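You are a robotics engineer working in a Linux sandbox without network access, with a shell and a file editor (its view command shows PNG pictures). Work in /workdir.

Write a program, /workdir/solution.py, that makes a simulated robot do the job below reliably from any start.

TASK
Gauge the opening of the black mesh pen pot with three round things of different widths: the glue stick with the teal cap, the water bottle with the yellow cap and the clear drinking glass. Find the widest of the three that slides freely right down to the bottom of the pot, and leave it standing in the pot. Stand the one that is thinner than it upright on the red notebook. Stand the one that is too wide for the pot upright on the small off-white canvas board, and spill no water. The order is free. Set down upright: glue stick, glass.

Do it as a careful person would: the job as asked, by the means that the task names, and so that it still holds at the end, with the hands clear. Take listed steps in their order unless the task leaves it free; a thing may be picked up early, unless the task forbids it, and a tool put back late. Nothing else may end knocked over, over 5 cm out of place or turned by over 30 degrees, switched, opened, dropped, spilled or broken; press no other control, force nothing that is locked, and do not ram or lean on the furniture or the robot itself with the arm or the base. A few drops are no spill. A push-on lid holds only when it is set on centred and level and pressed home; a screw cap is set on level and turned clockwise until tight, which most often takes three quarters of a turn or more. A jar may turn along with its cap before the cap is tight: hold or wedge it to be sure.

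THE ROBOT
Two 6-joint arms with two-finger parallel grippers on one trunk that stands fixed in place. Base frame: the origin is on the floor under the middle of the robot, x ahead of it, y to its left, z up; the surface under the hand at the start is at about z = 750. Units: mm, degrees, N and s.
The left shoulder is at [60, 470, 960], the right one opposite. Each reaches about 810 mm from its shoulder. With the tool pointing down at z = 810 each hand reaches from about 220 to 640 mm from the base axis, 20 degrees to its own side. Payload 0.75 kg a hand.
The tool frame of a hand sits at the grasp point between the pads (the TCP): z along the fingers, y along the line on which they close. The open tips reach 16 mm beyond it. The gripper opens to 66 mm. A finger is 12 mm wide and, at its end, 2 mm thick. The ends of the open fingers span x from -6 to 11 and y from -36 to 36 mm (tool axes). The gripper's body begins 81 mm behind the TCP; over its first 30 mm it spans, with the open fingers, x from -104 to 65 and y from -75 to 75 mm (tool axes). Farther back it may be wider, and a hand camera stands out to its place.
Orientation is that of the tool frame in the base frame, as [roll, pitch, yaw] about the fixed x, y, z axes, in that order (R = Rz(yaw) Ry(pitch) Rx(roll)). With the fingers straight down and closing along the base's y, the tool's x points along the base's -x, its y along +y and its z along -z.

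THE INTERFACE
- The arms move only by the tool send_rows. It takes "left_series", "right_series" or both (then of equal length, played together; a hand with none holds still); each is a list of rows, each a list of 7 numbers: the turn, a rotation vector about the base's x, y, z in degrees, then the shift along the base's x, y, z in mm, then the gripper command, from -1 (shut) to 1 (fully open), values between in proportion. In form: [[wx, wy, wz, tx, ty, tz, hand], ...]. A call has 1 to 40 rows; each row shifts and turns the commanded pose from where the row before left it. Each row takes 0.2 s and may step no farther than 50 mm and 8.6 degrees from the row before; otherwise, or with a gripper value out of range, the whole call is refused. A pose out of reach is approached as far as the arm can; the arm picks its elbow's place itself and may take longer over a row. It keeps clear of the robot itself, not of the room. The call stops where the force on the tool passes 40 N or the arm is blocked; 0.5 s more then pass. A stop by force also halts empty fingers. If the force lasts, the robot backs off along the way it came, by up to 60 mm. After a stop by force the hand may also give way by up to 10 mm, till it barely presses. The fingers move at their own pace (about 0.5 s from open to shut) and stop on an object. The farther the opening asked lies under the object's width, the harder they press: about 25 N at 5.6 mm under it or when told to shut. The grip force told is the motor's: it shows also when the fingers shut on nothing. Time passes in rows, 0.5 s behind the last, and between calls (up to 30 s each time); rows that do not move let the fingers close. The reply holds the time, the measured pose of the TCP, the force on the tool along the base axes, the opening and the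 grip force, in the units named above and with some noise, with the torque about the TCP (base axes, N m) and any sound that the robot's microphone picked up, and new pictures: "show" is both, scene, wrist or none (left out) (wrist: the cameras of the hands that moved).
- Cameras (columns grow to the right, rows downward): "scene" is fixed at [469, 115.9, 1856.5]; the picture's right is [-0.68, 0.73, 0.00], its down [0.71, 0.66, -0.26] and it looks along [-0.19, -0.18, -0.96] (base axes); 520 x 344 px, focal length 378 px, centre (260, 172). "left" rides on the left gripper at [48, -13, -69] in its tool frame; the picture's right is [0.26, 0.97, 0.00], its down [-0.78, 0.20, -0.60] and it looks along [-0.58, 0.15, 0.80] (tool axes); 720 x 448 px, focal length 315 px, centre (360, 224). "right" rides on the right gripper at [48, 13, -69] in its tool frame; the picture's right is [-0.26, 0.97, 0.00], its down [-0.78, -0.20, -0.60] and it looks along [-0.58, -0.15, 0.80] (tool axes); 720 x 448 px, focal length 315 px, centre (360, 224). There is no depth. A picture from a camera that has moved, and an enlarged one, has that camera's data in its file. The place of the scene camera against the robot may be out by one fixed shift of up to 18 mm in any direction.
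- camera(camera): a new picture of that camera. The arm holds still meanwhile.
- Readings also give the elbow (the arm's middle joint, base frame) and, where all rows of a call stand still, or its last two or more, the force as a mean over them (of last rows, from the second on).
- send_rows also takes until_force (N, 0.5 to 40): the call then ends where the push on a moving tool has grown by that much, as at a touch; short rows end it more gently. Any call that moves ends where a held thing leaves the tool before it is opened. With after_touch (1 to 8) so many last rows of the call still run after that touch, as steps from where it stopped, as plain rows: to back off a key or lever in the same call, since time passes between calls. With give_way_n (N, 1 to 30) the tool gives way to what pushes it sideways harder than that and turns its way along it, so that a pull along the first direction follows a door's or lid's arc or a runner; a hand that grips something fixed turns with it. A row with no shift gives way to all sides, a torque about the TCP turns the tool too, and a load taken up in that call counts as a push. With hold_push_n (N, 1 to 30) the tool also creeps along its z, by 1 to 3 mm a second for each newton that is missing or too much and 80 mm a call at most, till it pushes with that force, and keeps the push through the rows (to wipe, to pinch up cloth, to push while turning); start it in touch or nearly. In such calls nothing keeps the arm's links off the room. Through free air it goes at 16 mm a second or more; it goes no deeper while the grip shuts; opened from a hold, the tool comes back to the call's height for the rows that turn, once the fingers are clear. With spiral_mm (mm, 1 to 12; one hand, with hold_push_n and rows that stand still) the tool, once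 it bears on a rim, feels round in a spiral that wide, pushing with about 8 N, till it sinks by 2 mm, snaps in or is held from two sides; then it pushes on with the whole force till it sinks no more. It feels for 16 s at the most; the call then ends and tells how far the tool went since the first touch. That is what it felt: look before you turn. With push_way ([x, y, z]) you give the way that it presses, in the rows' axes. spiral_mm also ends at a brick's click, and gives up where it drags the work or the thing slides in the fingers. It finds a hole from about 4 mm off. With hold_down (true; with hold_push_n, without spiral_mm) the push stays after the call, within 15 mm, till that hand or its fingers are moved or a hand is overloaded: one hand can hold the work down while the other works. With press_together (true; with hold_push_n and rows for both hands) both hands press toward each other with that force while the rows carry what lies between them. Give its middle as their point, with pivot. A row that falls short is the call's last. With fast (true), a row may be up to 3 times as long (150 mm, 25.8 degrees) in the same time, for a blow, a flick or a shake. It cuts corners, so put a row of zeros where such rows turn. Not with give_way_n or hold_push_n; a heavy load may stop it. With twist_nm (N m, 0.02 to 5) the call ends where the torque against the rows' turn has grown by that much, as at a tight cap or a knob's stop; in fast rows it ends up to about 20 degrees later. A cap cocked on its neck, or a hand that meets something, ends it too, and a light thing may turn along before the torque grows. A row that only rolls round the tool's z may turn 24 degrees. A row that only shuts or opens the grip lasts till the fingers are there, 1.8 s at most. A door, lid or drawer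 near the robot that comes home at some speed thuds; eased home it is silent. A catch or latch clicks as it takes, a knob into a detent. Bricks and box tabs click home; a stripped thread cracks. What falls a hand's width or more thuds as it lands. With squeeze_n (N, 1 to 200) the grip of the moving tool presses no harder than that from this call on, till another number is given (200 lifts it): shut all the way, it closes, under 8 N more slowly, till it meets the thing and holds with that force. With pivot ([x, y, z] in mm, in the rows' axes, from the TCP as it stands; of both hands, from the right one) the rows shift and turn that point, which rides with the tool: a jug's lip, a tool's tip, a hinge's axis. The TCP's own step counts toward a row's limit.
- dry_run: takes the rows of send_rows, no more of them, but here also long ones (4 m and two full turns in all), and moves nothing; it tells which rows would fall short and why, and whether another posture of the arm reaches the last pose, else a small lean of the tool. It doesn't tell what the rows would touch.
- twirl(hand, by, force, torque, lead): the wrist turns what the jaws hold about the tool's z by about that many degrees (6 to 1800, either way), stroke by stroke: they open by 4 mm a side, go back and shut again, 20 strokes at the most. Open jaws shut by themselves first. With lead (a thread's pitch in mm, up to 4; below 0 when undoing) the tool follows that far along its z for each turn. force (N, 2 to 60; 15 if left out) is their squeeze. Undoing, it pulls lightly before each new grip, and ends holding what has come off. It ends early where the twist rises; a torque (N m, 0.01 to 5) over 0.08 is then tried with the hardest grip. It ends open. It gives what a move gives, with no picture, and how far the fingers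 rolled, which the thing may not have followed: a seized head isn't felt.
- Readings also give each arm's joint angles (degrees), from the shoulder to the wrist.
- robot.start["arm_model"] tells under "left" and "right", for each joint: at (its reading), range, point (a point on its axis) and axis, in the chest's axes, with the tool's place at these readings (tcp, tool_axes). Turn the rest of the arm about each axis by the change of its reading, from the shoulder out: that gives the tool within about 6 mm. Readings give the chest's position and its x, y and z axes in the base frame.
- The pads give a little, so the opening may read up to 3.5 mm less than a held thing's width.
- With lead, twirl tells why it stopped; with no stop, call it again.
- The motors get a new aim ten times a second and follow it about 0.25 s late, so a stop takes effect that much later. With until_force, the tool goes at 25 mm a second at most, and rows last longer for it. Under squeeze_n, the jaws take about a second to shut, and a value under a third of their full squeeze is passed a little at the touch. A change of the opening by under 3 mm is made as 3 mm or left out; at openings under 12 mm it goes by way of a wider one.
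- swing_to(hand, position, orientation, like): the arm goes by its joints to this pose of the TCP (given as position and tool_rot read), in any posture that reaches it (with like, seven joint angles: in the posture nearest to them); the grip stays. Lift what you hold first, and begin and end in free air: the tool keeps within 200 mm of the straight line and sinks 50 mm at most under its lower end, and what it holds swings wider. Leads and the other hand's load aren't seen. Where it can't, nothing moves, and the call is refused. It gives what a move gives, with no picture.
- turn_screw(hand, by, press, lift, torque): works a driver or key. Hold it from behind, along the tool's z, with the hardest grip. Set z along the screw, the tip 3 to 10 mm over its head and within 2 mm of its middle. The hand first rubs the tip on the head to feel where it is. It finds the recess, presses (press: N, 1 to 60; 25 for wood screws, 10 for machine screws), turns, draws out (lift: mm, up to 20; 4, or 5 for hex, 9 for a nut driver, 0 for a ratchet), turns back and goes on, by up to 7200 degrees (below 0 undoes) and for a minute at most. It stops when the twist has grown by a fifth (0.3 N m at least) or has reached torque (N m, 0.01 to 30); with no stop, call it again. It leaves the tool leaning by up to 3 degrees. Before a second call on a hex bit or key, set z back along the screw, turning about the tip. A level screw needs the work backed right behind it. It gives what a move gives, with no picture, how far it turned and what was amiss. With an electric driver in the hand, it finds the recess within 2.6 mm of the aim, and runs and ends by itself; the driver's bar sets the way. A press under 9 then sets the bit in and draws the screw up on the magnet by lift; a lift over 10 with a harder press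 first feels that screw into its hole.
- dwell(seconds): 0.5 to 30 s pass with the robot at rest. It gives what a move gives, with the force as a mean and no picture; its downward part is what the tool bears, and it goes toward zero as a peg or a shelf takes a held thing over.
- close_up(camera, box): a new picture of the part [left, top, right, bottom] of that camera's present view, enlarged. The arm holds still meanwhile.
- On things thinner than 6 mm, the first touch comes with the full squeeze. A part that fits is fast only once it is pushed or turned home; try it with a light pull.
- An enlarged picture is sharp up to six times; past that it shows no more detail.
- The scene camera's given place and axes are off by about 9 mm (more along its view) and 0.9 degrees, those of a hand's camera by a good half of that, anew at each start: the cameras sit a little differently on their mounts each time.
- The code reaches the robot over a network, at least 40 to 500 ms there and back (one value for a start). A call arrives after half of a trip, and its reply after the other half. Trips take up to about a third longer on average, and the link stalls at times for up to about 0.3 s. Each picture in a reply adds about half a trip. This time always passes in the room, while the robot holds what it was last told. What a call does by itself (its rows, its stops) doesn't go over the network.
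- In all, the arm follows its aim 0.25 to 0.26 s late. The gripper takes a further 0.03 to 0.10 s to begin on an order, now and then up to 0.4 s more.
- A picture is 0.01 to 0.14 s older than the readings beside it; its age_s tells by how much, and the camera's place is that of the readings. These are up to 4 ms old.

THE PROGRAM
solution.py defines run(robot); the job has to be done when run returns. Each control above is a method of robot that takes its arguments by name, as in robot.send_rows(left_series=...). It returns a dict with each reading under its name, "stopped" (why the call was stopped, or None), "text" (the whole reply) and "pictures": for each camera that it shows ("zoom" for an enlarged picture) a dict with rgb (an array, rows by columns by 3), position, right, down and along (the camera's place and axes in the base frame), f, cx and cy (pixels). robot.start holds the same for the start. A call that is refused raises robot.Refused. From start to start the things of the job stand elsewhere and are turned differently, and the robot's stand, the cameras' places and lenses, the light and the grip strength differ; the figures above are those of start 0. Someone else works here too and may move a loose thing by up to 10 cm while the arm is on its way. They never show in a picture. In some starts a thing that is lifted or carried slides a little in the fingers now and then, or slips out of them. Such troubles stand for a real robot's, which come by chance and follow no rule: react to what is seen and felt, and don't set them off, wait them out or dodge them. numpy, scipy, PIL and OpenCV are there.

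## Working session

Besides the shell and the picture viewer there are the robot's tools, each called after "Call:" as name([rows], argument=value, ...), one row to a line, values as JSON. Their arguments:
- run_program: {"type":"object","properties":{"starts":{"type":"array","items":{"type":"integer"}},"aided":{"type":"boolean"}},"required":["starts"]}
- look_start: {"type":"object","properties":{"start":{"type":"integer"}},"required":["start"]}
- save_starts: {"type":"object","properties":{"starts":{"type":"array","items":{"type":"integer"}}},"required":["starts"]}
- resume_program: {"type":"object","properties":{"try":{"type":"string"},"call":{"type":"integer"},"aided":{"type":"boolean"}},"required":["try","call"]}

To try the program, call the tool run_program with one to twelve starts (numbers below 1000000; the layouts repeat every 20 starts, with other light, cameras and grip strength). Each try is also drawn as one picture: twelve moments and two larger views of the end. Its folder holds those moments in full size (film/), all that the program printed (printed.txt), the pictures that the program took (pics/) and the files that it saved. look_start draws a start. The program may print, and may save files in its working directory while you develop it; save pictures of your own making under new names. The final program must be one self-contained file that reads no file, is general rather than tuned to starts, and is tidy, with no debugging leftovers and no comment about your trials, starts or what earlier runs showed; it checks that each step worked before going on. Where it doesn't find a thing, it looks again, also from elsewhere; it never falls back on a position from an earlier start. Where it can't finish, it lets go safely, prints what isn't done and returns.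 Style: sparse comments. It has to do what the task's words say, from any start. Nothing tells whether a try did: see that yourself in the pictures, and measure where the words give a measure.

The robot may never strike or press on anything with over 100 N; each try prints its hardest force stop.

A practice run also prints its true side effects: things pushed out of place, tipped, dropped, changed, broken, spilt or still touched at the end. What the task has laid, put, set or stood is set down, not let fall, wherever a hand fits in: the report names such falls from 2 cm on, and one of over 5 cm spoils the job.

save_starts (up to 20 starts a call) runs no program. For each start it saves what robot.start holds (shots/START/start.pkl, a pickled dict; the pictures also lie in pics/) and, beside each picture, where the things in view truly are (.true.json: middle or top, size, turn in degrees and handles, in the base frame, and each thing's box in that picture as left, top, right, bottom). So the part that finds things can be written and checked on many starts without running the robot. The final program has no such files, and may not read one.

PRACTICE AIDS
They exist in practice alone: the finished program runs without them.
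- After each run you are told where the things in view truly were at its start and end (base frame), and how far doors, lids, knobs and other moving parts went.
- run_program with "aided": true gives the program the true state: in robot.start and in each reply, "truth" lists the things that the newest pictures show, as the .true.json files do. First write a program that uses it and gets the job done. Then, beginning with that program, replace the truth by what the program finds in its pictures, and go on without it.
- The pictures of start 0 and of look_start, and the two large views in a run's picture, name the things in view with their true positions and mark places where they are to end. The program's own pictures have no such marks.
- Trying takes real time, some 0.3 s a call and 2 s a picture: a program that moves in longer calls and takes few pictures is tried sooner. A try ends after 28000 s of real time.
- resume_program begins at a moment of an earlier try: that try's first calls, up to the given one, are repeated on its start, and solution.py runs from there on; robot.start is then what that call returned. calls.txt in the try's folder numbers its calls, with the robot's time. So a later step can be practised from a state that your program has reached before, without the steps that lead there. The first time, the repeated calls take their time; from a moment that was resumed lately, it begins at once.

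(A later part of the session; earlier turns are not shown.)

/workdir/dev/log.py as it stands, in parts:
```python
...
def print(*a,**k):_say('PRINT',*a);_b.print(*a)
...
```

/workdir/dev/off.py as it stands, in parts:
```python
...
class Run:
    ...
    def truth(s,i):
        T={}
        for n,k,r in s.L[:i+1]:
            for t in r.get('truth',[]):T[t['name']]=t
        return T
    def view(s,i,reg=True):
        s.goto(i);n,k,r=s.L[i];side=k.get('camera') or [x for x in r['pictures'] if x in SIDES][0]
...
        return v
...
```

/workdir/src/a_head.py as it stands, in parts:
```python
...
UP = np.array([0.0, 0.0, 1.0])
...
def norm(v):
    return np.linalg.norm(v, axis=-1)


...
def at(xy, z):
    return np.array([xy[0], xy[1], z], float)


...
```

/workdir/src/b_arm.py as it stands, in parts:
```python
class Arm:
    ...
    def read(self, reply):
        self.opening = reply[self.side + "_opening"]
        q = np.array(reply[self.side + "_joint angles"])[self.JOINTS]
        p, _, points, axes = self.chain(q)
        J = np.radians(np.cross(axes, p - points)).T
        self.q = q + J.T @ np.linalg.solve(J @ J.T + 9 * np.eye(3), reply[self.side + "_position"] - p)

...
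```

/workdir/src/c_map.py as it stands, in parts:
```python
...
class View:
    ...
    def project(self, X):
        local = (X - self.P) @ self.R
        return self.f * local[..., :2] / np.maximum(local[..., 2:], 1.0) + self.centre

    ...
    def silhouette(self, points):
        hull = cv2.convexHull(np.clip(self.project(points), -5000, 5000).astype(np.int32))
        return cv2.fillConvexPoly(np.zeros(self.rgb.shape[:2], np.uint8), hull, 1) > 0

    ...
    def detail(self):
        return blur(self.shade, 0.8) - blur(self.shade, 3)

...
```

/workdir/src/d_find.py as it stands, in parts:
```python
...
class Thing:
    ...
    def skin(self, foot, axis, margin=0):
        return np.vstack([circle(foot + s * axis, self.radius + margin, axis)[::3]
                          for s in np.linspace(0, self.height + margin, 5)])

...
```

```bash
cd /workdir && cat src/f_job.py
```

```text
Grasp = namedtuple("Grasp", "offset R back bend cost")
Plan = namedtuple("Plan", "score thing seat arm grasp turn")


class Stick(Capped):
    opening, held, lift, leeway = 60, (19, 28), 34, 22

    def grasps(self, ahead):
        for turn, tilt in product(range(-120, 121, 15), (-20, 0, 20, 40, 55)):
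            yield Grasp(73 * UP, tool(ahead + turn, tilt), 75 * UP, 1, abs(turn) / 20 + abs(tilt) / 10)


class Bottle(Capped):
    opening, held, lift, leeway = JAWS, (23, 38), 24, 19

    def __init__(self):
        super().__init__("water bottle", 32, 216, "yellow", 16, 19)
        self.cylinders = [(32, 158), (27, 178), (19, 216)]

    def grasps(self, ahead):
        for turn, tilt in product((0, -20, 20), (90, 97, 104)):
            yield Grasp(200 * UP, tool(ahead + turn, tilt), at(-75 * heading(ahead + turn), 10), -1,
                        abs(turn) / 4 + (tilt - 90) / 4)


class Glass(Vessel):
    opening, held, lift, leeway = 36, (1.5, 8), 26, 20

    def grasps(self, ahead):
        for turn, side, tilt in product(range(-120, 121, 15), (90, -90), (-15, 0, 15, 30)):
            R = tool(ahead + turn, tilt) @ rot([3.5 * np.sign(side), 0, 0])
            wall = at((self.radius - 3.5) * heading(ahead + turn + side), self.height - 19)
            yield Grasp(wall - 3 * R[:, 0], R, 72 * UP, 1, abs(turn) / 20 + abs(tilt) / 2)


class Job(Cell):
    def __init__(self, robot):
        self.stick = Stick("glue stick", 12.5, 95, "teal", 12.3, 34)
        self.bottle = Bottle()
        self.glass = Glass("glass", 40, 92, True)
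        self.pot = Vessel("pen pot", 40, 98, False)
        self.notebook = Flat("notebook", (155, 210), 13, "red")
        self.board = Flat("canvas board", (150, 100), 3, "white")
        super().__init__(robot, [self.stick, self.bottle, self.glass, self.pot, self.notebook, self.board])
        self.targets = {self.stick: self.notebook, self.glass: self.board, self.bottle: self.pot}
        self.plan, self.ground = None, []

    def clear_hands(self):
        if self.plan:
            if self.plan.arm.load:
                self.put_down(self.plan.arm)
            self.withdraw(self.plan.arm)
            self.plan = None
        for arm in sorted(self.arms, key=lambda arm: -arm.bend):
            if arm.bend < 0:
                self.flip(arm)
            if self.map:
                self.travel(arm, self.stop(arm, 0), 30)
            if arm.grip < 1:
                self.jaws(arm, JAWS)

    def withdraw(self, arm):
        """Rise straight up, in case something nearby has been moved."""
        p, R = arm.pose()
        least, top = min(self.clearance(arm, arm.q) - 2, 20), None
        for z in np.arange(p[2] + 25, 1070, 25):
            q = arm.solve(at(p, z), R, arm.bend)
            if q is None or q[2] < 50 or self.clearance(arm, q) < least:
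                break
            top = at(p, z)
        if top is not None:
            self.glide(arm, (top, R), 20)

    def locate(self, things, views):
        for thing in things:
            thing.foot = thing.find(views, self.bottle.foot) if isinstance(thing, Vessel) else thing.find(views)
            if thing.foot is not None and thing.foot[2] < DESK + 3:
                self.ground.append(thing.foot)

    def relocate(self, arm, things):
        """Find things again with the other hand; what it does not find is still avoided where it was."""
        feet = [thing.foot for thing in things]
        self.locate(things, self.survey_alone(self.other(arm)))
        for thing, foot in zip(things, feet):
            if thing.foot is None:
                thing.foot = foot
                raise Trouble(f"the {thing.name} has been moved out of sight")

    def seat(self, target):
        return target.foot + 4 * UP if target is self.pot else target.top

    def done(self, thing):
        target = self.targets[thing]
        if thing.foot is None or target.foot is None:
            return False
        gap = thing.foot - self.seat(target)
        return abs(gap[2]) < 7 and norm(gap[:2]) < (12 if target is self.pot else target.radius - thing.radius * 0.75)

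    def vacant(self, thing):
        """Spots of bare desk for a thing, between places where things have stood."""
        ends = np.unique(np.round(np.array(self.ground) / 10) * 10, axis=0)
        spots = np.vstack([np.linspace(a, b, 7) for a, b in combinations(ends, 2)])
        spots = [thing.foot] + [at(spot * 20, DESK) for spot in np.unique(np.round(spots[:, :2] / 20), axis=0)]
        others = [other for other in self.things if other is not thing and other.foot is not None]
        return [spot for spot in spots if all(other.distance(spot[None])[0] > thing.radius + 12 for other in others)]

    def room(self, arm, thing, poses, bend):
        """The clearance at some poses, and what it costs that the arm is stretched there."""
        joints = [arm.solve(*pose, bend) for pose in poses]
        if any(q is None for q in joints):
            return -np.inf, 0
        return (min(35, *(self.clearance(arm, q, [thing], thing.opening) for q in joints)),
                max(0, *(70 - q[2] for q in joints)) / 3)

    def plans(self, thing, seat):
        """Arms and grasps that take a thing to a seat, with the turn on the way."""
        for arm in self.arms:
            ahead = bearing(thing.foot - arm.shoulder)
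            sweep = bearing(seat - arm.shoulder) - ahead
            for grasp in thing.grasps(ahead):
                p = thing.foot + grasp.offset
                first, strain = self.room(arm, thing, [(p + s * grasp.back, grasp.R) for s in (0, 0.5, 1)], grasp.bend)
                for extra in (0, 30, -30, 60, -60) if first > 6 else ():
                    turn = rot(UP * (sweep + extra))
                    p, rise = seat + turn @ grasp.offset, UP * (135 if thing is self.bottle else 40)
                    poses = [(p + shift, turn @ grasp.R) for shift in (0, rise, turn @ grasp.back)]
                    last, more = self.room(arm, thing, poses, grasp.bend)
                    if last > 6:
                        score = min(first, last) - grasp.cost - abs(extra) / 8 - max(strain, more)
                        yield Plan(score, thing, seat, arm, grasp, turn)
                    if last >= first:
                        break

    def best_plan(self, thing, doubt=0):
        plans = self.plans(thing, self.seat(self.targets[thing]))
        return max(plans, key=lambda plan: plan.score + self.random.normal(0, doubt), default=None)

    def prospect(self, plan, things):
        """How well a move goes, and the other moves after it. The tall bottle is best left till last."""
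        foot, plan.thing.foot = plan.thing.foot, plan.seat
        later = [self.best_plan(thing) for thing in things if thing is not plan.thing]
        plan.thing.foot = foot
        return plan.score + sum(other.score if other else -60 for other in later) - 8 * (plan.thing is self.bottle)

    def choose(self, things, doubt):
        """The next move; after failures, chance has a say."""
        things = [thing for thing in things if thing.foot is not None and self.targets[thing].foot is not None]
        plans = list(filter(None, (self.best_plan(thing, doubt) for thing in things)))
        if not plans:
            raise Trouble("nothing that is left can be found and reached")
        return max(plans, key=lambda plan: self.prospect(plan, things) + self.random.normal(0, 3 * doubt))

    def confirm(self, arm, thing):
        foot = thing.refind(self.look(arm), thing.foot, lattice(14, -3, 3))
        if foot is None:
            raise Trouble(f"the {thing.name} is not where it was")
        for other in self.disturbed(arm, thing):
            raise Trouble(f"the {other.name} is not where it was")
        return at(foot, thing.foot[2])

    def pick(self, thing, arm, grasp):
        if arm.bend != grasp.bend:
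            self.flip(arm)
        self.jaws(arm, thing.opening)
        self.travel(arm, (thing.foot + grasp.offset + grasp.back, grasp.R), 4)
        for share in (0.6, 0):
            thing.foot = self.confirm(arm, thing)
            goal = thing.foot + grasp.offset + share * grasp.back, grasp.R
            self.glide(arm, goal, 10)
        self.settle(arm, goal, 2)
        self.jaws(arm, 0)
        p, R = arm.pose()
        self.gripped = R.T @ (thing.foot - p)
        self.gripped[1] = -grasp.offset @ grasp.R[:, 1]
        arm.load = thing, self.gripped, R.T @ UP
        if not self.has_hold(arm):
            raise Trouble(f"the {thing.name} is not in the fingers")

    def has_hold(self, arm):
        low, high = arm.load[0].held
        return low < arm.opening < high

    def check_hold(self, arm):
        """Follow the load as it slides down in the fingers; True if it has done so."""
        thing, before, axis = arm.load
        p, R = arm.pose()
        foot = thing.refind(self.look(arm), p + R @ self.gripped, lattice(2, -34, 3), 0.7)
        if not self.has_hold(arm):
            raise Trouble(f"the {thing.name} has slipped out")
        slid = 0 if foot is None else (p + R @ self.gripped - foot)[2]
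        if slid < norm(before - self.gripped) + 6:
            return False
        arm.load = thing, self.gripped - slid * axis, axis
        if slid > thing.leeway:
            raise Trouble(f"the {thing.name} has slid too far")
        return True

    def check_desk(self, arm):
        """Follow things that someone moves; True if there were any."""
        things = self.disturbed(arm, arm.load[0])
        if things:
            self.relocate(arm, things)
        return bool(things)

    def carry(self, arm, foot, R, checks=()):
        """Raise the load and take it level to a place, in short legs; False as soon as a check notes a change."""
        start = arm.pose()
        way = [arm.holding(at(arm.hanging, foot[2]), start[1])]
        for rising in (True, False):
            if not rising:
                start, way = arm.pose(), self.route(arm, arm.holding(foot, R), True)
            for a, b in zip([start] + way, way):
                for share in np.linspace(0, 1, int(span(a, b) / 70 + 1.93))[1:]:
                    self.glide(arm, between(a, b, share), 9)
                    if any(check(arm) for check in checks):
                        return False
        return True

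    def lower(self, arm, seat, R):
        """Go down until the load bears on something; returns the height left above the seat."""
        goal, pressed = arm.holding(seat, R)[0], 0
        for _ in range(40):
            before = arm.pose()[0][2]
            step = np.clip((before - goal[2]) / 3, 4, 10)
            self.glide(arm, (at(goal, before - step), R), 6)
            sunk = before - arm.pose()[0][2]
            pressed = pressed + step - sunk if sunk < 0.45 * step else 0
            if not self.has_hold(arm):
                raise Trouble(f"the {arm.load[0].name} has slipped out")
            if pressed > 7 or before - sunk < goal[2] - 22:
                break
        return arm.pose()[0][2] - goal[2]

    def release(self, arm):
        thing, grasp = arm.load[0], self.plan.grasp
        p, R = arm.pose()
        self.jaws(arm, thing.opening)
        thing.foot, arm.load = at(arm.hanging, min(arm.hanging[2], DESK + 13)), None
        self.glide(arm, (p + R @ grasp.R.T @ grasp.back, R), 10)

    def put_down(self, arm):
        """Stand the load on the nearest bare spot, if it is still held, and let go."""
        thing, here, R = arm.load[0], arm.hanging, arm.pose()[1]
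        spots = sorted(self.vacant(thing), key=lambda spot: norm(spot - at(here, DESK)) + norm(spot - thing.foot) / 2)
        for spot in spots[:40]:
            if not self.has_hold(arm):
                break
            goal = arm.holding(spot, rot(UP * turn_between(here - arm.shoulder, spot - arm.shoulder, UP)) @ R)
            if self.room(arm, thing, [goal], arm.bend)[0] > 6:
                with suppress(Trouble):
                    height = self.pot.height + 25 if here[2] > DESK + 60 else thing.lift
                    self.carry(arm, spot + height * UP, goal[1])
                    if self.lower(arm, spot, goal[1]) < 30:
                        break
        else:
            self.lower(arm, at(arm.hanging, DESK), arm.pose()[1])
        self.release(arm)

    def align(self, arm):
        """The shift that centres the hanging bottle over the pot, as the other hand sees them; None if it sees no pot."""
        sides, gaps, self.debug2 = [], [], []
        for view in self.watch(self.other(arm), self.pot.top + 30 * UP, [self.bottle, self.pot]):
            pot = np.tanh(self.pot.flanks(view, self.pot.foot, np.arange(15, 90, 2), [0]) / 0.2).mean((0, 3))[:, 0]
            steps = self.bottle.flanks(view, at(self.pot.foot, arm.hanging[2]), np.arange(6, 135, 2), np.arange(-4, 4.1, 0.5))
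            bottle = np.tanh(abs(ndimage.uniform_filter1d(steps, 5)) / 0.3).mean((0, 3)).max(1)
            self.debug2.append('%.1f/%.2f %.1f/%.2f' % (SHIFTS[pot.argmax()], pot.max(), SHIFTS[bottle.argmax()], bottle.max()))
            if pot.max() < 0.3:
                return None
            sides.append(unit(np.cross(UP, view.P - self.pot.foot)))
            gaps.append(SHIFTS[[pot.argmax(), bottle.argmax()]])
        pot, bottle = np.linalg.lstsq(sides, gaps, 0.1)[0].T
        self.pot.foot = self.pot.foot + pot
        return pot - bottle

    def insert(self, arm, R):
        """Try the bottle in the pot; True if it slides right down."""
        if not self.carry(arm, self.pot.top + 26 * UP, R, [self.check_hold]):
            return False
        shift = self.align(arm)
        if shift is None:
            self.relocate(arm, [self.pot])
            return False
        return self.lower(arm, at(arm.hanging + shift, self.seat(self.pot)[2]), R) < 25

    def stand(self, arm, target, R):
        """Stand the load on the middle of something flat; True if that is still in place."""
        if not self.carry(arm, target.foot + arm.load[0].lift * UP, R, [self.check_hold, self.check_desk]):
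            return False
        return self.lower(arm, target.top, R) < 25 and not self.check_desk(arm)

    def deliver(self, plan):
        self.plan, arm, target, R = plan, plan.arm, self.targets[plan.thing], plan.turn @ plan.grasp.R
        self.pick(plan.thing, arm, plan.grasp)
        if not any(self.insert(arm, R) if target is self.pot else self.stand(arm, target, R) for _ in range(6)):
            raise Trouble(f"the {plan.thing.name} does not come to rest in its place")
        self.release(arm)

    def assess(self):
        self.clear_hands()
        self.locate(self.things, self.survey())
        return [thing for thing in self.targets if not self.done(thing)]

    def work(self):
        left, failures = list(self.targets), 0
        for _ in range(12):
            try:
                left = self.assess()
                if not left:
                    return
                self.deliver(self.choose(left, min(failures, 3)))
            except (Trouble, self.robot.Refused) as trouble:
                failures += 1
                print("Looking again:", trouble)
        with suppress(Trouble, self.robot.Refused):
            left = self.assess()
        if left:
            print("Not done:", ", ".join(thing.name for thing in left))


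def run(robot):
    Job(robot).work()
```

```bash
cd /workdir && cat dev/log.py dev/off.py dev/t15.py dev/t14.py dev/sum.sh; ls runs | tail -20
```

```text
import pickle as _pickle, time as _time, builtins as _b, traceback as _tb
_out=open('out.txt','w');_S={'t':0,'T':{},'n':0,'d':0,'pics':0}
_NAMES={'glue stick':'stick','water bottle':'bottle','pen pot':'pot','brush water glass':'glass','notebook':'book','small canvas board':'board'}
def _say(*a):_b.print('%4.0f c%-3d'%(_S['t'],_S['n'])+' '*_S['d'],*a,file=_out,flush=True)
def print(*a,**k):_say('PRINT',*a);_b.print(*a)
def _truth(r):
    T={x['name']:np.array(x['centre']) for x in r.get('truth',[])}
    if all(k in T for k in('lid','water bottle','pen pot')):_S['rel']=(T['pen pot']-2*T['water bottle']+T['lid'])[:2]
    for x in r.get('truth',[]):
        n=_NAMES.get(x['name'])
        if n:
            v=np.array([*x['centre'][:2],x['foot_top_z'][0],x['tilt']],float);o=_S['T'].get(n)
            if o is None or abs(v-o).max()>1.5:
                _S['T'][n]=v
                if o is not None:_say('   ~',n,v.astype(int),'' if _S.get('held')==n else 'MOVED %d'%norm((v-o)[:3]))
class _Spy:
    def __init__(s,r):s.r=r;s.start=r.start;s.Refused=r.Refused;s.log=[('start',{},r.start)];_truth(r.start)
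    def __getattr__(s,n):
        f=getattr(s.r,n)
        def g(**k):
            r=f(**k);s.log.append((n,k,r));_S['n']+=1;_S['t']=r.get('time',_S['t']);_truth(r)
            if r.get('stopped'):_say('STOPPED',r['stopped'])
            return r
        return g
def _f(x):
    if isinstance(x,Thing):return x.name
    if isinstance(x,Arm):return x.side
    if isinstance(x,View):return 'view%s'%getattr(x,'agree','')
    if type(x).__name__=='Plan':return 'plan(%s %.0f %s cost %.1f)'%(x.thing.name,x.score,x.arm.side,x.grasp.cost)
    if type(x).__name__=='Grasp':return 'grasp'
    if getattr(x,'shape',0)==(3,3):return ''
    if isinstance(x,(tuple,list)):return '('+' '.join(_f(y) for y in x if getattr(y,'shape',0)!=(3,3))+')' if len(x)<6 else '[%d]'%len(x)
    if isinstance(x,(float,np.floating)):return '%.1f'%x
    return str(x).replace('\n','')
def _trace(cls,name):
    f=getattr(cls,name,None)
    if f is None:return
    def g(s,*a,**k):
        n0=_S['n'];_S['d']+=1
        try:r=f(s,*a,**k)
        except Trouble as e:_S['d']-=1;_say(name,'TROUBLE',e);raise
        _S['d']-=1;x=''
        for arm in s.arms:
            if arm.load:_S['held']=[v for k,v in _NAMES.items() if k.split()[-1]==arm.load[0].name.split()[-1]][0]
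        if name=='release':_S['held']=None
        if name in('settle','travel'):
            p,R=a[0].pose();x='err %s %.1f calls %d'%(p-a[1][0],norm(rotvec(R@a[1][1].T)),_S['n']-n0)
            if name=='travel' or len(a)>2 and a[2]>3:return r
        if name=='locate':a=();x=' '.join('%s %s'%(t.name[-5:],t.foot) for t in s.things)+'\n   TRUE '+' '.join('%s %s'%(k,v.astype(int)) for k,v in _S['T'].items())
        if name=='check_hold':
            p,R=a[0].pose();x='o %.1f foot %s %s%.2f'%(a[0].opening,p+R@a[0].load[1],*a[0].load[0].debug)
        if name in('confirm',):x='%s%.2f'%[t for t in a if isinstance(t,Thing)][0].debug
        if name=='align':x=' '.join(s.debug2)+' true %s'%_S.get('rel')
        if name=='disturbed':x=' '.join('%s %.2f/%d'%(k,*v[:2]) for k,v in s.debug.items())
        _say(name,*[_f(y) for y in a if not(name=='settle')],'->',_f(r) if r is not None else '',x)
        _S.setdefault('ev',[]).append((name,_S['n'],_f(a)))
        return r
    setattr(cls,name,g)
for _n in('settle travel locate disturbed relocate choose confirm pick check_hold carry lower release deliver flip align recover put_down watch stand_up relay gauge').split():_trace(Job,_n)
_oi=Job.__init__
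def _ni(s,r):_oi(s,r);_S['job']=s
Job.__init__=_ni
_run=run
def run(robot):
    np.set_printoptions(precision=1,suppress=True,linewidth=170)
    s=_Spy(robot)
    try:_run(s)
    except Exception:_say(_tb.format_exc());_b.print('CRASH')
    finally:
        _pickle.dump(s.log,open('log.pkl','wb'));j=_S['job']
        if j.map:_pickle.dump(dict(v=[(v.P,v.R) for v in j.map.views],ev=_S.get('ev'),**{a.side:a.error for a in j.arms}),open('map.pkl','wb'))
import sys,glob,pickle,time,os
import numpy as np
SRC=''.join(open(f).read() for f in sorted(glob.glob('/workdir/src/*.py')))
exec(compile(SRC,'SRC','exec'),globals())
np.set_printoptions(precision=1,suppress=True,linewidth=170)
class Fake:
    def __init__(s,st):s.start=st
class Run:
        s.L=pickle.load(open(path+'/log.pkl','rb'));s.job=j=Job(Fake(s.L[0][2]));d=s.d=pickle.load(open(path+'/map.pkl','rb'))
        j.map=DeskMap.__new__(DeskMap)
        for a in j.arms:a.error=d[a.side]
        s.pics=[i for i,(n,k,r) in enumerate(s.L) if i and r['pictures']]
    def goto(s,i):
        for n,k,r in s.L[i::-1]:
            if 'left_position' in r:
                for a in s.job.arms:a.read(r)
                break
    def truth(s,i):
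        T={}
        for n,k,r in s.L[:i+1]:
            for t in r.get('truth',[]):T[t['name']]=t
        return T
    def view(s,i,reg=True):
        s.goto(i);n,k,r=s.L[i];side=k.get('camera') or [x for x in r['pictures'] if x in SIDES][0]
        a=s.job.arms[side=='right'];v=View(r['pictures'].get(side) or r['pictures']['zoom'],a,s.job.other(a).balls(s.job.other(a).q))
        if i in s.pics[:len(s.d['v'])]:v.P,v.R=s.d['v'][s.pics.index(i)]
        return v
    def survey(s):
        V=[s.view(i) for i in s.pics[:len(s.d['v'])]]
        for t in s.job.things:t.foot=t.find(V)
        return V
def draw(im,v,X,col=(255,0,255)):
    for u in v.project(X):
        if abs(u).max()<5000:cv2.circle(im,tuple(int(round(x*4)) for x in u),3,col,-1,cv2.LINE_AA,2)
    return im
def sheet(ims,cols,name='v/a.png',scale=1):
    ims=[cv2.resize(np.ascontiguousarray(i),None,fx=scale,fy=scale,interpolation=cv2.INTER_AREA if scale<1 else cv2.INTER_CUBIC) for i in ims];h=max(i.shape[0] for i in ims);w=max(i.shape[1] for i in ims)
    o=np.zeros((h*-(-len(ims)//cols),w*cols,3),np.uint8)
    for k,i in enumerate(ims):
        if i.ndim==2:i=np.dstack([i]*3)
        o[k//cols*h:k//cols*h+i.shape[0],k%cols*w:k%cols*w+i.shape[1]]=np.clip(i,0,255)
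    cv2.imwrite('/workdir/'+name,o[...,::-1])
exec(open('/workdir/dev/off.py').read())
ims=[]
for x in sys.argv[1:]:
    s,n=x.split(':');r=Run('runs/'+s);n=int(n);v=r.view(n)
    m=[k for name,k,a in r.d['ev'] if name=='locate' and k<n][-1];m=[i for i in r.pics if i<=m+1 and r.L[i][1]['camera']==v.arm.side][-1];w=r.view(m)
    ims+=[(w.rgb*(0.6+0.4*w.clear[...,None]))[::-1,::-1],(v.rgb*(0.6+0.4*v.clear[...,None]))[::-1,::-1],(128+600*(v.detail-w.detail))[::-1,::-1]];print(x,m,v.P-w.P,rotvec(v.R@w.R.T))
sheet(ims,3,scale=0.7)
exec(open('/workdir/dev/off.py').read())
for path in sys.argv[1:]:
    r=Run(path);j=r.job;ev=r.d['ev'];A=[n for name,n,a in ev if name=='align'];print(path)
    for n in A:
        m=[k for name,k,a in ev if name=='lower' and k>n][0];side=[a for name,k,a in ev if name=='align'][0].strip('()');arm=j.arms[side=='right'];o=''
        for i in range(n,min(m,n+6)+1):
            r.goto(i);T=r.truth(i);c,l,p=(np.array(T[k]['centre']) for k in('water bottle','lid','pen pot'));P,R=arm.pose()
            if i==n:P0,R0,b0=P,R,2*c-l
            o+=' [%s m%s r%s]'%(np.r_[(2*c-l-p)[:2],c[2]-106-848].astype(int),(P-P0+(R-R0)@R0.T@(-200*UP))[:2].round().astype(int),rotvec(R@R0.T)[:2])
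        print(' ',o.replace('  ',' ').replace('[ ','['))
#!/bin/bash
# short digest of runs: dev/sum.sh 012
for d in /workdir/runs/$1_start*; do echo "== ${d##*/}"; grep -E "MOVED ([6-9]|[0-9][0-9])|STOPPED|PRINT|Error|check_hold.* -[12][0-9]\.\]|${2:-align}" $d/out.txt | cut -c1-170 | tr -s ' '; done
013_start10
013_start11
013_start6
013_start7
013_start8
013_start9
014_start0
014_start3
015_start12
015_start13
015_start15
015_start16
015_start18
015_start19
016_start101
016_start102
016_start104
016_start105
016_start106
016_start15
```

```bash
cd /workdir && grep -n "disturbed" runs/016_start105/out.txt | head -30 | cut -c1-200; python3 dev/t15.py 016_start105:33 016_start105:146
```

```text
4:  94 c33     disturbed left glue stick -> (pen pot) ttle 0.40/9955 lass 0.13/5485  pot 0.70/3152 book 0.35/3625 oard 0.35/16550
12: 180 c69     disturbed right glass -> () tick 0.04/1463 ttle 0.08/5326  pot 0.08/4034 book 0.06/24141 oard 0.06/1593
14: 183 c72     disturbed right glass -> () tick 0.04/1481 ttle 0.10/5328  pot 0.09/4041 book 0.06/24141 oard 0.07/1350
21: 190 c77    disturbed right glass -> () tick 0.06/1478 ttle 0.15/5312  pot 0.15/4054 book 0.07/24203 oard 0.11/1087
24: 195 c80    disturbed right glass -> () tick 0.07/1490 ttle 0.17/5328  pot 0.18/4062 book 0.08/24277 oard 0.11/1001
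27: 199 c83    disturbed right glass -> () tick 0.07/1489 ttle 0.19/5306  pot 0.22/4055 book 0.08/24330 oard 0.14/953
30: 203 c86    disturbed right glass -> () tick 0.08/1482 ttle 0.21/5324  pot 0.25/4037 book 0.09/24371 oard 0.16/995
33: 208 c89    disturbed right glass -> () tick 0.09/1487 ttle 0.24/3247  pot 0.30/4037 book 0.09/24371 oard 0.09/354
39: 218 c95   disturbed right glass -> () tick 0.11/1464 ttle 0.24/2985  pot 0.32/4080 book 0.11/24371 oard 0.21/233
45: 309 c135    disturbed left glue stick -> () ttle 0.09/10002 lass 0.24/9681  pot 0.07/3062 book 0.05/3459 oard 0.23/16599
47: 312 c138    disturbed left glue stick -> () ttle 0.11/10031 lass 0.29/9720  pot 0.08/3124 book 0.06/2419 oard 0.27/16514
53: 320 c143   disturbed left glue stick -> () ttle 0.22/9961 lass 0.42/9647  pot 0.19/3110 book 0.14/2056 oard 0.37/16502
56: 324 c146   disturbed left glue stick -> (glass) ttle 0.31/9951 lass 0.50/9627  pot 0.29/3101 book 0.20/2348 oard 0.44/16369
65: 354 c162   disturbed left glue stick -> () ttle 0.10/10703 lass 0.19/10552  pot 0.10/3227 book 0.06/2418 oard 0.15/16473
68: 359 c165   disturbed left glue stick -> (glass) ttle 0.31/10649 lass 0.52/10500  pot 0.26/3197 book 0.16/2331 oard 0.43/16408
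76: 390 c181   disturbed left glue stick -> () ttle 0.21/10706 lass 0.37/10551  pot 0.20/3225 book 0.12/3285 oard 0.31/16386
84: 402 c188  disturbed left glue stick -> (glass canvas board) ttle 0.42/10660 lass 0.69/10517  pot 0.30/3227 book 0.21/2927 oard 0.57/16309
91: 432 c204   disturbed left glue stick -> () ttle 0.15/10715 lass 0.27/10539  pot 0.15/3233 book 0.10/3385 oard 0.22/16277
94: 434 c207   disturbed left glue stick -> () ttle 0.25/10682 lass 0.45/10563  pot 0.24/3221 book 0.16/3516 oard 0.37/16248
102: 447 c215  disturbed left glue stick -> (glass canvas board) ttle 0.41/10729 lass 0.63/10544  pot 0.30/3224 book 0.17/3120 oard 0.52/16081
109: 477 c231   disturbed left glue stick -> () ttle 0.15/10719 lass 0.29/10555  pot 0.14/3227 book 0.09/3336 oard 0.24/16376
112: 479 c234   disturbed left glue stick -> () ttle 0.26/10654 lass 0.47/10510  pot 0.23/3218 book 0.12/3499 oard 0.39/16359
121: 490 c241  disturbed left glue stick -> (glass canvas board) ttle 0.45/10578 lass 0.73/10434  pot 0.31/3215 book 0.16/3145 oard 0.61/16267
128: 520 c257   disturbed left glue stick -> () ttle 0.13/10715 lass 0.22/10605  pot 0.10/3204 book 0.08/3331 oard 0.19/16672
131: 523 c260   disturbed left glue stick -> () ttle 0.21/10693 lass 0.37/10584  pot 0.18/3227 book 0.13/3490 oard 0.31/16571
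139: 535 c268  disturbed left glue stick -> (glass) ttle 0.38/10751 lass 0.59/10526  pot 0.27/3244 book 0.18/3119 oard 0.49/16625
161: 676 c332    disturbed left glue stick -> () ttle 0.01/10007 lass 0.10/9860  pot 0.02/3934 book 0.03/3368 oard 0.09/16543
163: 679 c335    disturbed left glue stick -> () ttle 0.02/9975 lass 0.09/9769  pot 0.05/3921 book 0.07/2928 oard 0.08/16510
169: 686 c340   disturbed left glue stick -> () ttle 0.12/10001 lass 0.13/9767  pot 0.21/3897 book 0.18/3239 oard 0.10/16424
172: 691 c343   disturbed left glue stick -> () ttle 0.20/10055 lass 0.18/9732  pot 0.32/3880 book 0.26/2605 oard 0.14/16446
016_start105:33 28 [-1.5 -2.2  1.9] [ 0.2 -0.4  0.3]
016_start105:146 130 [-1.7 -1.6  1.1] [ 0.  -0.4 -0.2]
```

View /workdir/v/a.png

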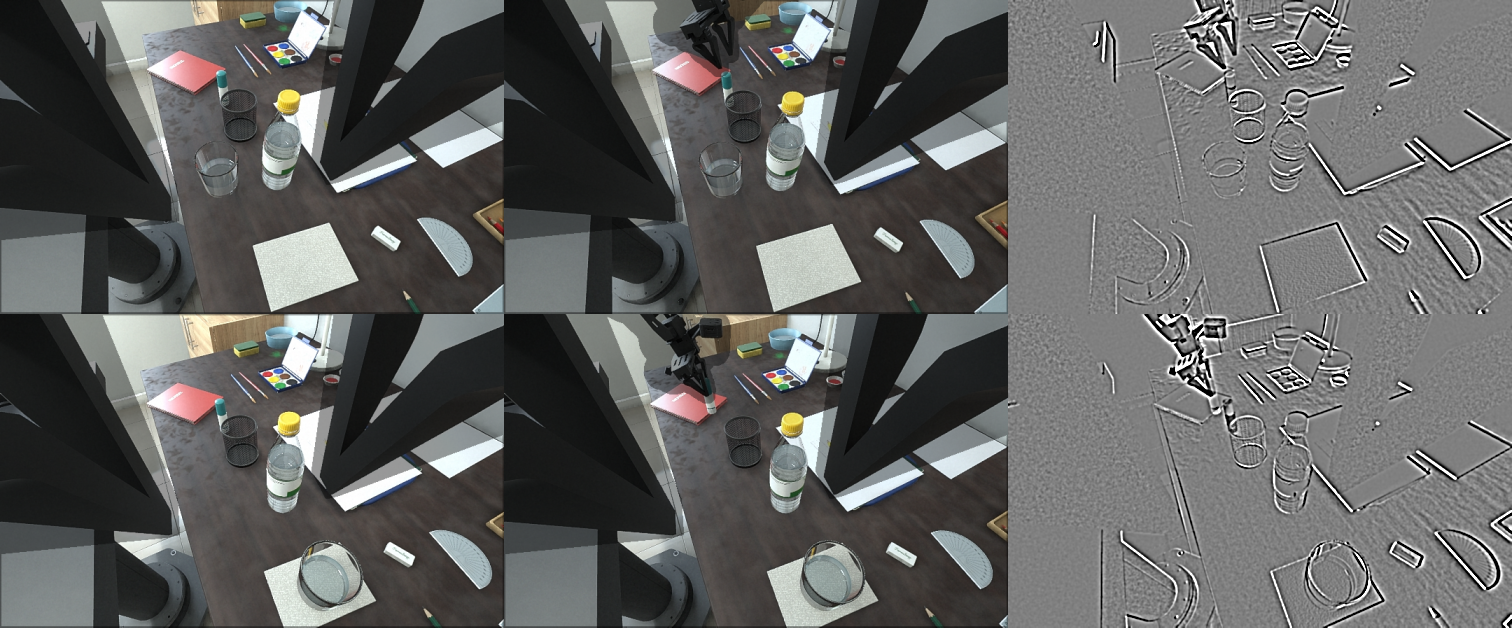

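```bash
cd /workdir && grep -n "MOVED [0-9][0-9]" runs/015_*/out.txt runs/016_*/out.txt | cut -c1-160; sed -n 1,12p runs/016_start105/out.txt | cut -c1-220; sed -n 139,200p runs/016_start105/out.txt | cut -c1-200
```

```text
runs/015_start15/out.txt:41: 271 c117       ~ pot [449 109 750   0] MOVED 78
runs/016_start104/out.txt:162: 696 c319      ~ pot [501  23 750   0] MOVED 20
runs/016_start105/out.txt:479:1678 c860      ~ book [468 354 750   0] MOVED 73
  56 c28  locate ->  stick [476.2 114.3 750.5] ottle [ 504.3 -165.6  750.4] glass [ 390.1 -135.   750. ] n pot [481.7  -3.  750. ] ebook [407. 308. 750.] board [ 475. -336.  750.]
   TRUE stick [480 115 750   0] book [411 309 750   0] bottle [ 506 -165  750    0] pot [484  -3 750   0] glass [ 393 -133  750    0] board [ 475 -334  750    0]
  56 c28  choose (glue stick glass water bottle) 0 -> plan(glue stick 33 left cost 2.0) 
  94 c33     disturbed left glue stick -> (pen pot) ttle 0.40/9955 lass 0.13/5485  pot 0.70/3152 book 0.35/3625 oard 0.35/16550
  94 c33    confirm TROUBLE the pen pot is not where it was
  94 c33   pick TROUBLE the pen pot is not where it was
  94 c33  deliver TROUBLE the pen pot is not where it was
  94 c33  PRINT Looking again: the pen pot is not where it was
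 165 c65  locate ->  stick [476.3 114.2 750.2] ottle [ 503.9 -165.6  750.7] glass [ 390.2 -134.9  750. ] n pot [480.9  -3.  750. ] ebook [407. 308. 750.] board [ 475. -336.  750.]
   TRUE stick [480 115 750   0] book [411 309 750   0] bottle [ 506 -165  750    0] pot [484  -3 750   0] glass [ 393 -133  750    0] board [ 475 -334  750    0]
 165 c65  choose (glue stick glass water bottle) 1 -> plan(glass 32 right cost 3.0) 
 180 c69     disturbed right glass -> () tick 0.04/1463 ttle 0.08/5326  pot 0.08/4034 book 0.06/24141 oard 0.06/1593
 535 c268  disturbed left glue stick -> (glass) ttle 0.38/10751 lass 0.59/10526  pot 0.27/3244 book 0.18/3119 oard 0.49/16625
 562 c281   locate ->  stick [474.1 115.1 750.6] ottle [ 504.1 -165.6  750.6] glass [ 476.9 -338.1  750. ] n pot [480.9  -3.1 750. ] ebook [407. 308. 750.] board [ 475. -336.  750.]
   TRUE stick [415 307 763   1] book [411 309 750   0] bottle [ 506 -165  750    0] pot [484  -3 750   0] glass [ 475 -336  752    1] board [ 475 -334  750    0]
 562 c281  relocate left (glass) ->  
 562 c281 deliver TROUBLE the glue stick does not come to rest in its place
 562 c281 PRINT Looking again: the glue stick does not come to rest in its place
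 565 c282      ~ stick [411 308 774   2] 
 569 c283      ~ stick [438 245 778   1] 
 573 c284      ~ stick [466 180 782   0] 
 573 c284  carry left [460. 180. 784.]  -> True 
 575 c285      ~ stick [464 180 772   1] 
 576 c286      ~ stick [464 180 764   1] 
 578 c287      ~ stick [466 180 759   0] 
 580 c288      ~ stick [466 180 756   0] 
 582 c289      ~ stick [466 181 752   0] 
 583 c290      ~ stick [467 180 750   0] 
 587 c292  lower left [460. 180. 750.]  -> -0.7 
 593 c294  release left ->  
 593 c294 put_down left ->  
 663 c327 locate ->  stick [463.3 178.  750.5] ottle [ 504.1 -165.8  750.8] glass [ 476.1 -338.   750. ] n pot [481.  -3. 750.] ebook [407. 308. 750.] board [ 475. -336.  750.]
   TRUE stick [467 180 750   0] book [411 309 750   0] bottle [ 506 -165  750    0] pot [484  -3 750   0] glass [ 475 -336  752    1] board [ 475 -334  750    0]
 663 c327 choose (glue stick water bottle) 2 -> plan(glue stick 34 left cost 1.5) 
 676 c332    disturbed left glue stick -> () ttle 0.01/10007 lass 0.10/9860  pot 0.02/3934 book 0.03/3368 oard 0.09/16543
 676 c332   confirm left glue stick -> [461.3 180.  750.5] [-2.  2.  3.]0.25
 679 c335    disturbed left glue stick -> () ttle 0.02/9975 lass 0.09/9769  pot 0.05/3921 book 0.07/2928 oard 0.08/16510
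 679 c335   confirm left glue stick -> [462.3 179.  750.5] [ 1. -1.  1.]0.28
 682 c336   settle ->  err [-0.5  1.6  0. ] 0.4 calls 0
 684 c337  pick glue stick left grasp ->  
 686 c338      ~ stick [469 178 779   0] 
 686 c339   check_hold left -> False o 23.4 foot [463.6 178.4 779.6] [0. 0. 1.]0.28
 686 c340   disturbed left glue stick -> () ttle 0.12/10001 lass 0.13/9767  pot 0.21/3897 book 0.18/3239 oard 0.10/16424
 691 c341      ~ stick [440 241 785   0] 
 691 c342   check_hold left -> False o 23.4 foot [434.2 241.7 785.8] [-1.  1.  2.]0.28
 691 c343   disturbed left glue stick -> () ttle 0.20/10055 lass 0.18/9732  pot 0.32/3880 book 0.26/2605 oard 0.14/16446
 696 c344      ~ stick [412 307 787   0] 
 696 c345   check_hold left -> False o 23.4 foot [406.2 307.3 787.7] [-1.  1.  2.]0.30
 696 c346   disturbed left glue stick -> () ttle 0.29/9954 lass 0.24/9762  pot 0.46/3906 book 0.34/2646 oard 0.19/16420
 696 c346  carry left [407. 308. 784.]  (<bound method _trace.<locals>.g of <<run_path>.Job object at 0x7f91c6ea12b0>> <bound method Job.check_desk of <<run_path>.Job object at 0x7f91c6ea12b0>>) -> Tr
 698 c347      ~ stick [412 309 780   0] 
 700 c348      ~ stick [411 308 773   0] 
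 702 c349      ~ stick [414 308 770   1] 
 703 c350      ~ stick [412 307 766   0] 
 705 c351      ~ stick [412 308 763   0] 
 708 c353  lower left [407. 308. 763.]  -> -0.2 
 708 c354  disturbed left glue stick -> (pen pot notebook) ttle 0.48/9956 lass 0.38/9803  pot 0.80/3878 book 0.58/2267 oard 0.31/16281
 715 c355       ~ stick [414 307 763   1] 
 730 c363       ~ stick [416 306 763   0] 
 735 c367   locate ->  stick [462.3 179.  750.5] ottle [ 504.1 -165.8  750.8] glass [ 476.1 -338.   750. ] n pot [481.   -5.8 750. ] ebook None board [ 475. -336.  750.]
   TRUE stick [416 306 763   0] book [411 309 750   0] bottle [ 506 -165  750    0] pot [484  -3 750   0] glass [ 475 -336  752    1] board [ 475 -334  750    0]
 735 c367  relocate TROUBLE the notebook has been moved out of sight
 735 c367 deliver TROUBLE the notebook has been moved out of sight
 735 c367 PRINT Looking again: the notebook has been moved out of sight
 738 c368      ~ stick [413 306 775   2] 
 742 c369      ~ stick [439 243 778   1] 
 746 c370      ~ stick [464 181 781   1] 
 746 c370  carry left [460. 180. 784.]  -> True 
 748 c371      ~ stick [463 181 771   1] 
 750 c372      ~ stick [463 181 763   1] 
 752 c373      ~ stick [464 181 757   1] 
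 754 c374      ~ stick [463 181 753   1] 
 755 c375      ~ stick [464 179 750   0] 
 759 c377  lower left [460. 180. 750.]  -> 0.8 
```

```bash
cd /workdir && cat > dev/t16.py <<'E'
exec(open('/workdir/dev/off.py').read())
NM={'glue stick':'glue stick','water bottle':'water bottle','pen pot':'pen pot','glass':'brush water glass','notebook':'notebook','canvas board':'small canvas board'}
def change(before,after,thing,shown,mode):
    mask=shown&after.silhouette(thing.skin(thing.foot,thing.axis,30 if thing.height<20 else 5))
    pixels,b=np.argwhere(mask),after.detail[mask]
    mid=(thing.foot+thing.top)/2
    drift=(before.project(mid)-after.project(mid))[::-1]
    out=[]
    for s in ([(0,0)] if mode==0 else product((-0.7,0,0.7),repeat=2)):
        a=ndimage.map_coordinates(before.detail,(pixels+drift+s).T,order=1)
        out.append((a-b)@(a-b)/(a@a+b@b+0.0003*len(a)+0.1))
    return min(out),len(b)
rows=[]
for path in sorted(glob.glob('runs/01[56]_*')):
    r=Run(path);ev=r.d['ev'];cache={}
    D=[(n,a) for name,n,a in ev if name=='disturbed']
    if len(D)>30:D=D[::len(D)//20]
    for n,args in D:
        v=r.view(n);m=[k for name,k,a in ev if name=='locate' and k<n][-1];m=[i for i in r.pics if i<=m+1 and r.L[i][1]['camera']==v.arm.side][-1]
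        w=cache.get(m) or cache.setdefault(m,r.view(m));T0,T1=r.truth(m),r.truth(n)
        shown=cv2.erode(w.clear*v.clear,np.ones((7,7)))>0
        h=[t for t in r.job.things if t.name in args][0]
        f0,f1=(at(T[NM[h.name]]['centre'],T[NM[h.name]]['foot_top_z'][0]) for T in(T0,T1))
        for t in r.job.things:
            t.foot=at(T0[NM[t.name]]['centre'],T0[NM[t.name]]['foot_top_z'][0]);d=norm(np.subtract(T0[NM[t.name]]['centre'],T1[NM[t.name]]['centre']))
            s=shown&~v.silhouette(h.skin(f1-15*UP,UP,25))
            if t is not h:s&=~v.silhouette(h.skin(f0-15*UP,UP,25))
            elif d<60:continue
            rows.append((path[5:],n,t.name,t is h,d,*change(w,v,t,s,0),change(w,v,t,s,1)[0]))
pickle.dump(rows,open('v/t16.pkl','wb'))
neg=[x for x in rows if x[4]<3];pos=[x for x in rows if x[4]>=3]
for k in(5,7):print('neg',np.round(np.percentile([x[k] for x in neg],[50,90,99,100])*100),'pos',np.round(np.percentile([x[k] for x in pos if x[6]>300],[0,5,10,25,50])*100))
for x in sorted(neg,key=lambda x:-x[7])[:12]:print('N',*x[:4],'%.0f %.2f %d %.2f'%x[4:])
for x in sorted([x for x in pos if x[6]>300],key=lambda x:x[7])[:12]:print('P',*x[:4],'%.0f %.2f %d %.2f'%x[4:])
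for x in pos:
    if not x[3]:print('M',*x[:4],'%.0f %.2f %d %.2f'%x[4:])
E
time python3 dev/t16.py
```

```text
neg [ 5. 10. 17. 25.] pos [10. 25. 26. 34. 63.]
neg [ 4.  6.  9. 11.] pos [10. 22. 25. 32. 60.]
N 016_start106 37 pen pot False 0 0.11 711 0.11
N 016_start105 912 glass False 0 0.13 9731 0.10
N 016_start101 33 glass False 0 0.12 6868 0.10
N 016_start105 1323 notebook False 0 0.10 1914 0.10
N 016_start15 41 water bottle False 0 0.10 5801 0.10
N 016_start105 912 canvas board False 0 0.12 16578 0.09
N 016_start105 1323 glass False 0 0.09 9856 0.09
N 016_start105 346 glass False 0 0.11 9797 0.09
N 016_start15 41 notebook False 0 0.12 1900 0.09
N 016_start101 177 notebook False 0 0.15 1759 0.09
N 016_start102 47 water bottle False 0 0.09 8089 0.09
N 016_start101 33 pen pot False 0 0.13 3768 0.09
P 016_start101 147 glue stick True 64 0.10 346 0.10
P 016_start15 131 glass True 68 0.25 370 0.17
P 016_start101 150 glue stick True 114 0.28 703 0.23
P 016_start102 225 glass True 126 0.25 2206 0.24
P 016_start102 222 glass True 73 0.27 1184 0.25
P 016_start102 228 glass True 186 0.25 2852 0.25
P 016_start102 243 glass True 243 0.27 3004 0.27
P 016_start102 231 glass True 247 0.28 3039 0.28
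P 016_start15 134 glass True 129 0.38 884 0.32
P 016_start104 174 glass True 209 0.33 3124 0.32
P 016_start104 185 glass True 206 0.39 2838 0.33
P 016_start15 137 glass True 193 0.34 1564 0.34
real	0m6.518s
user	0m5.390s
sys	0m1.300s
```

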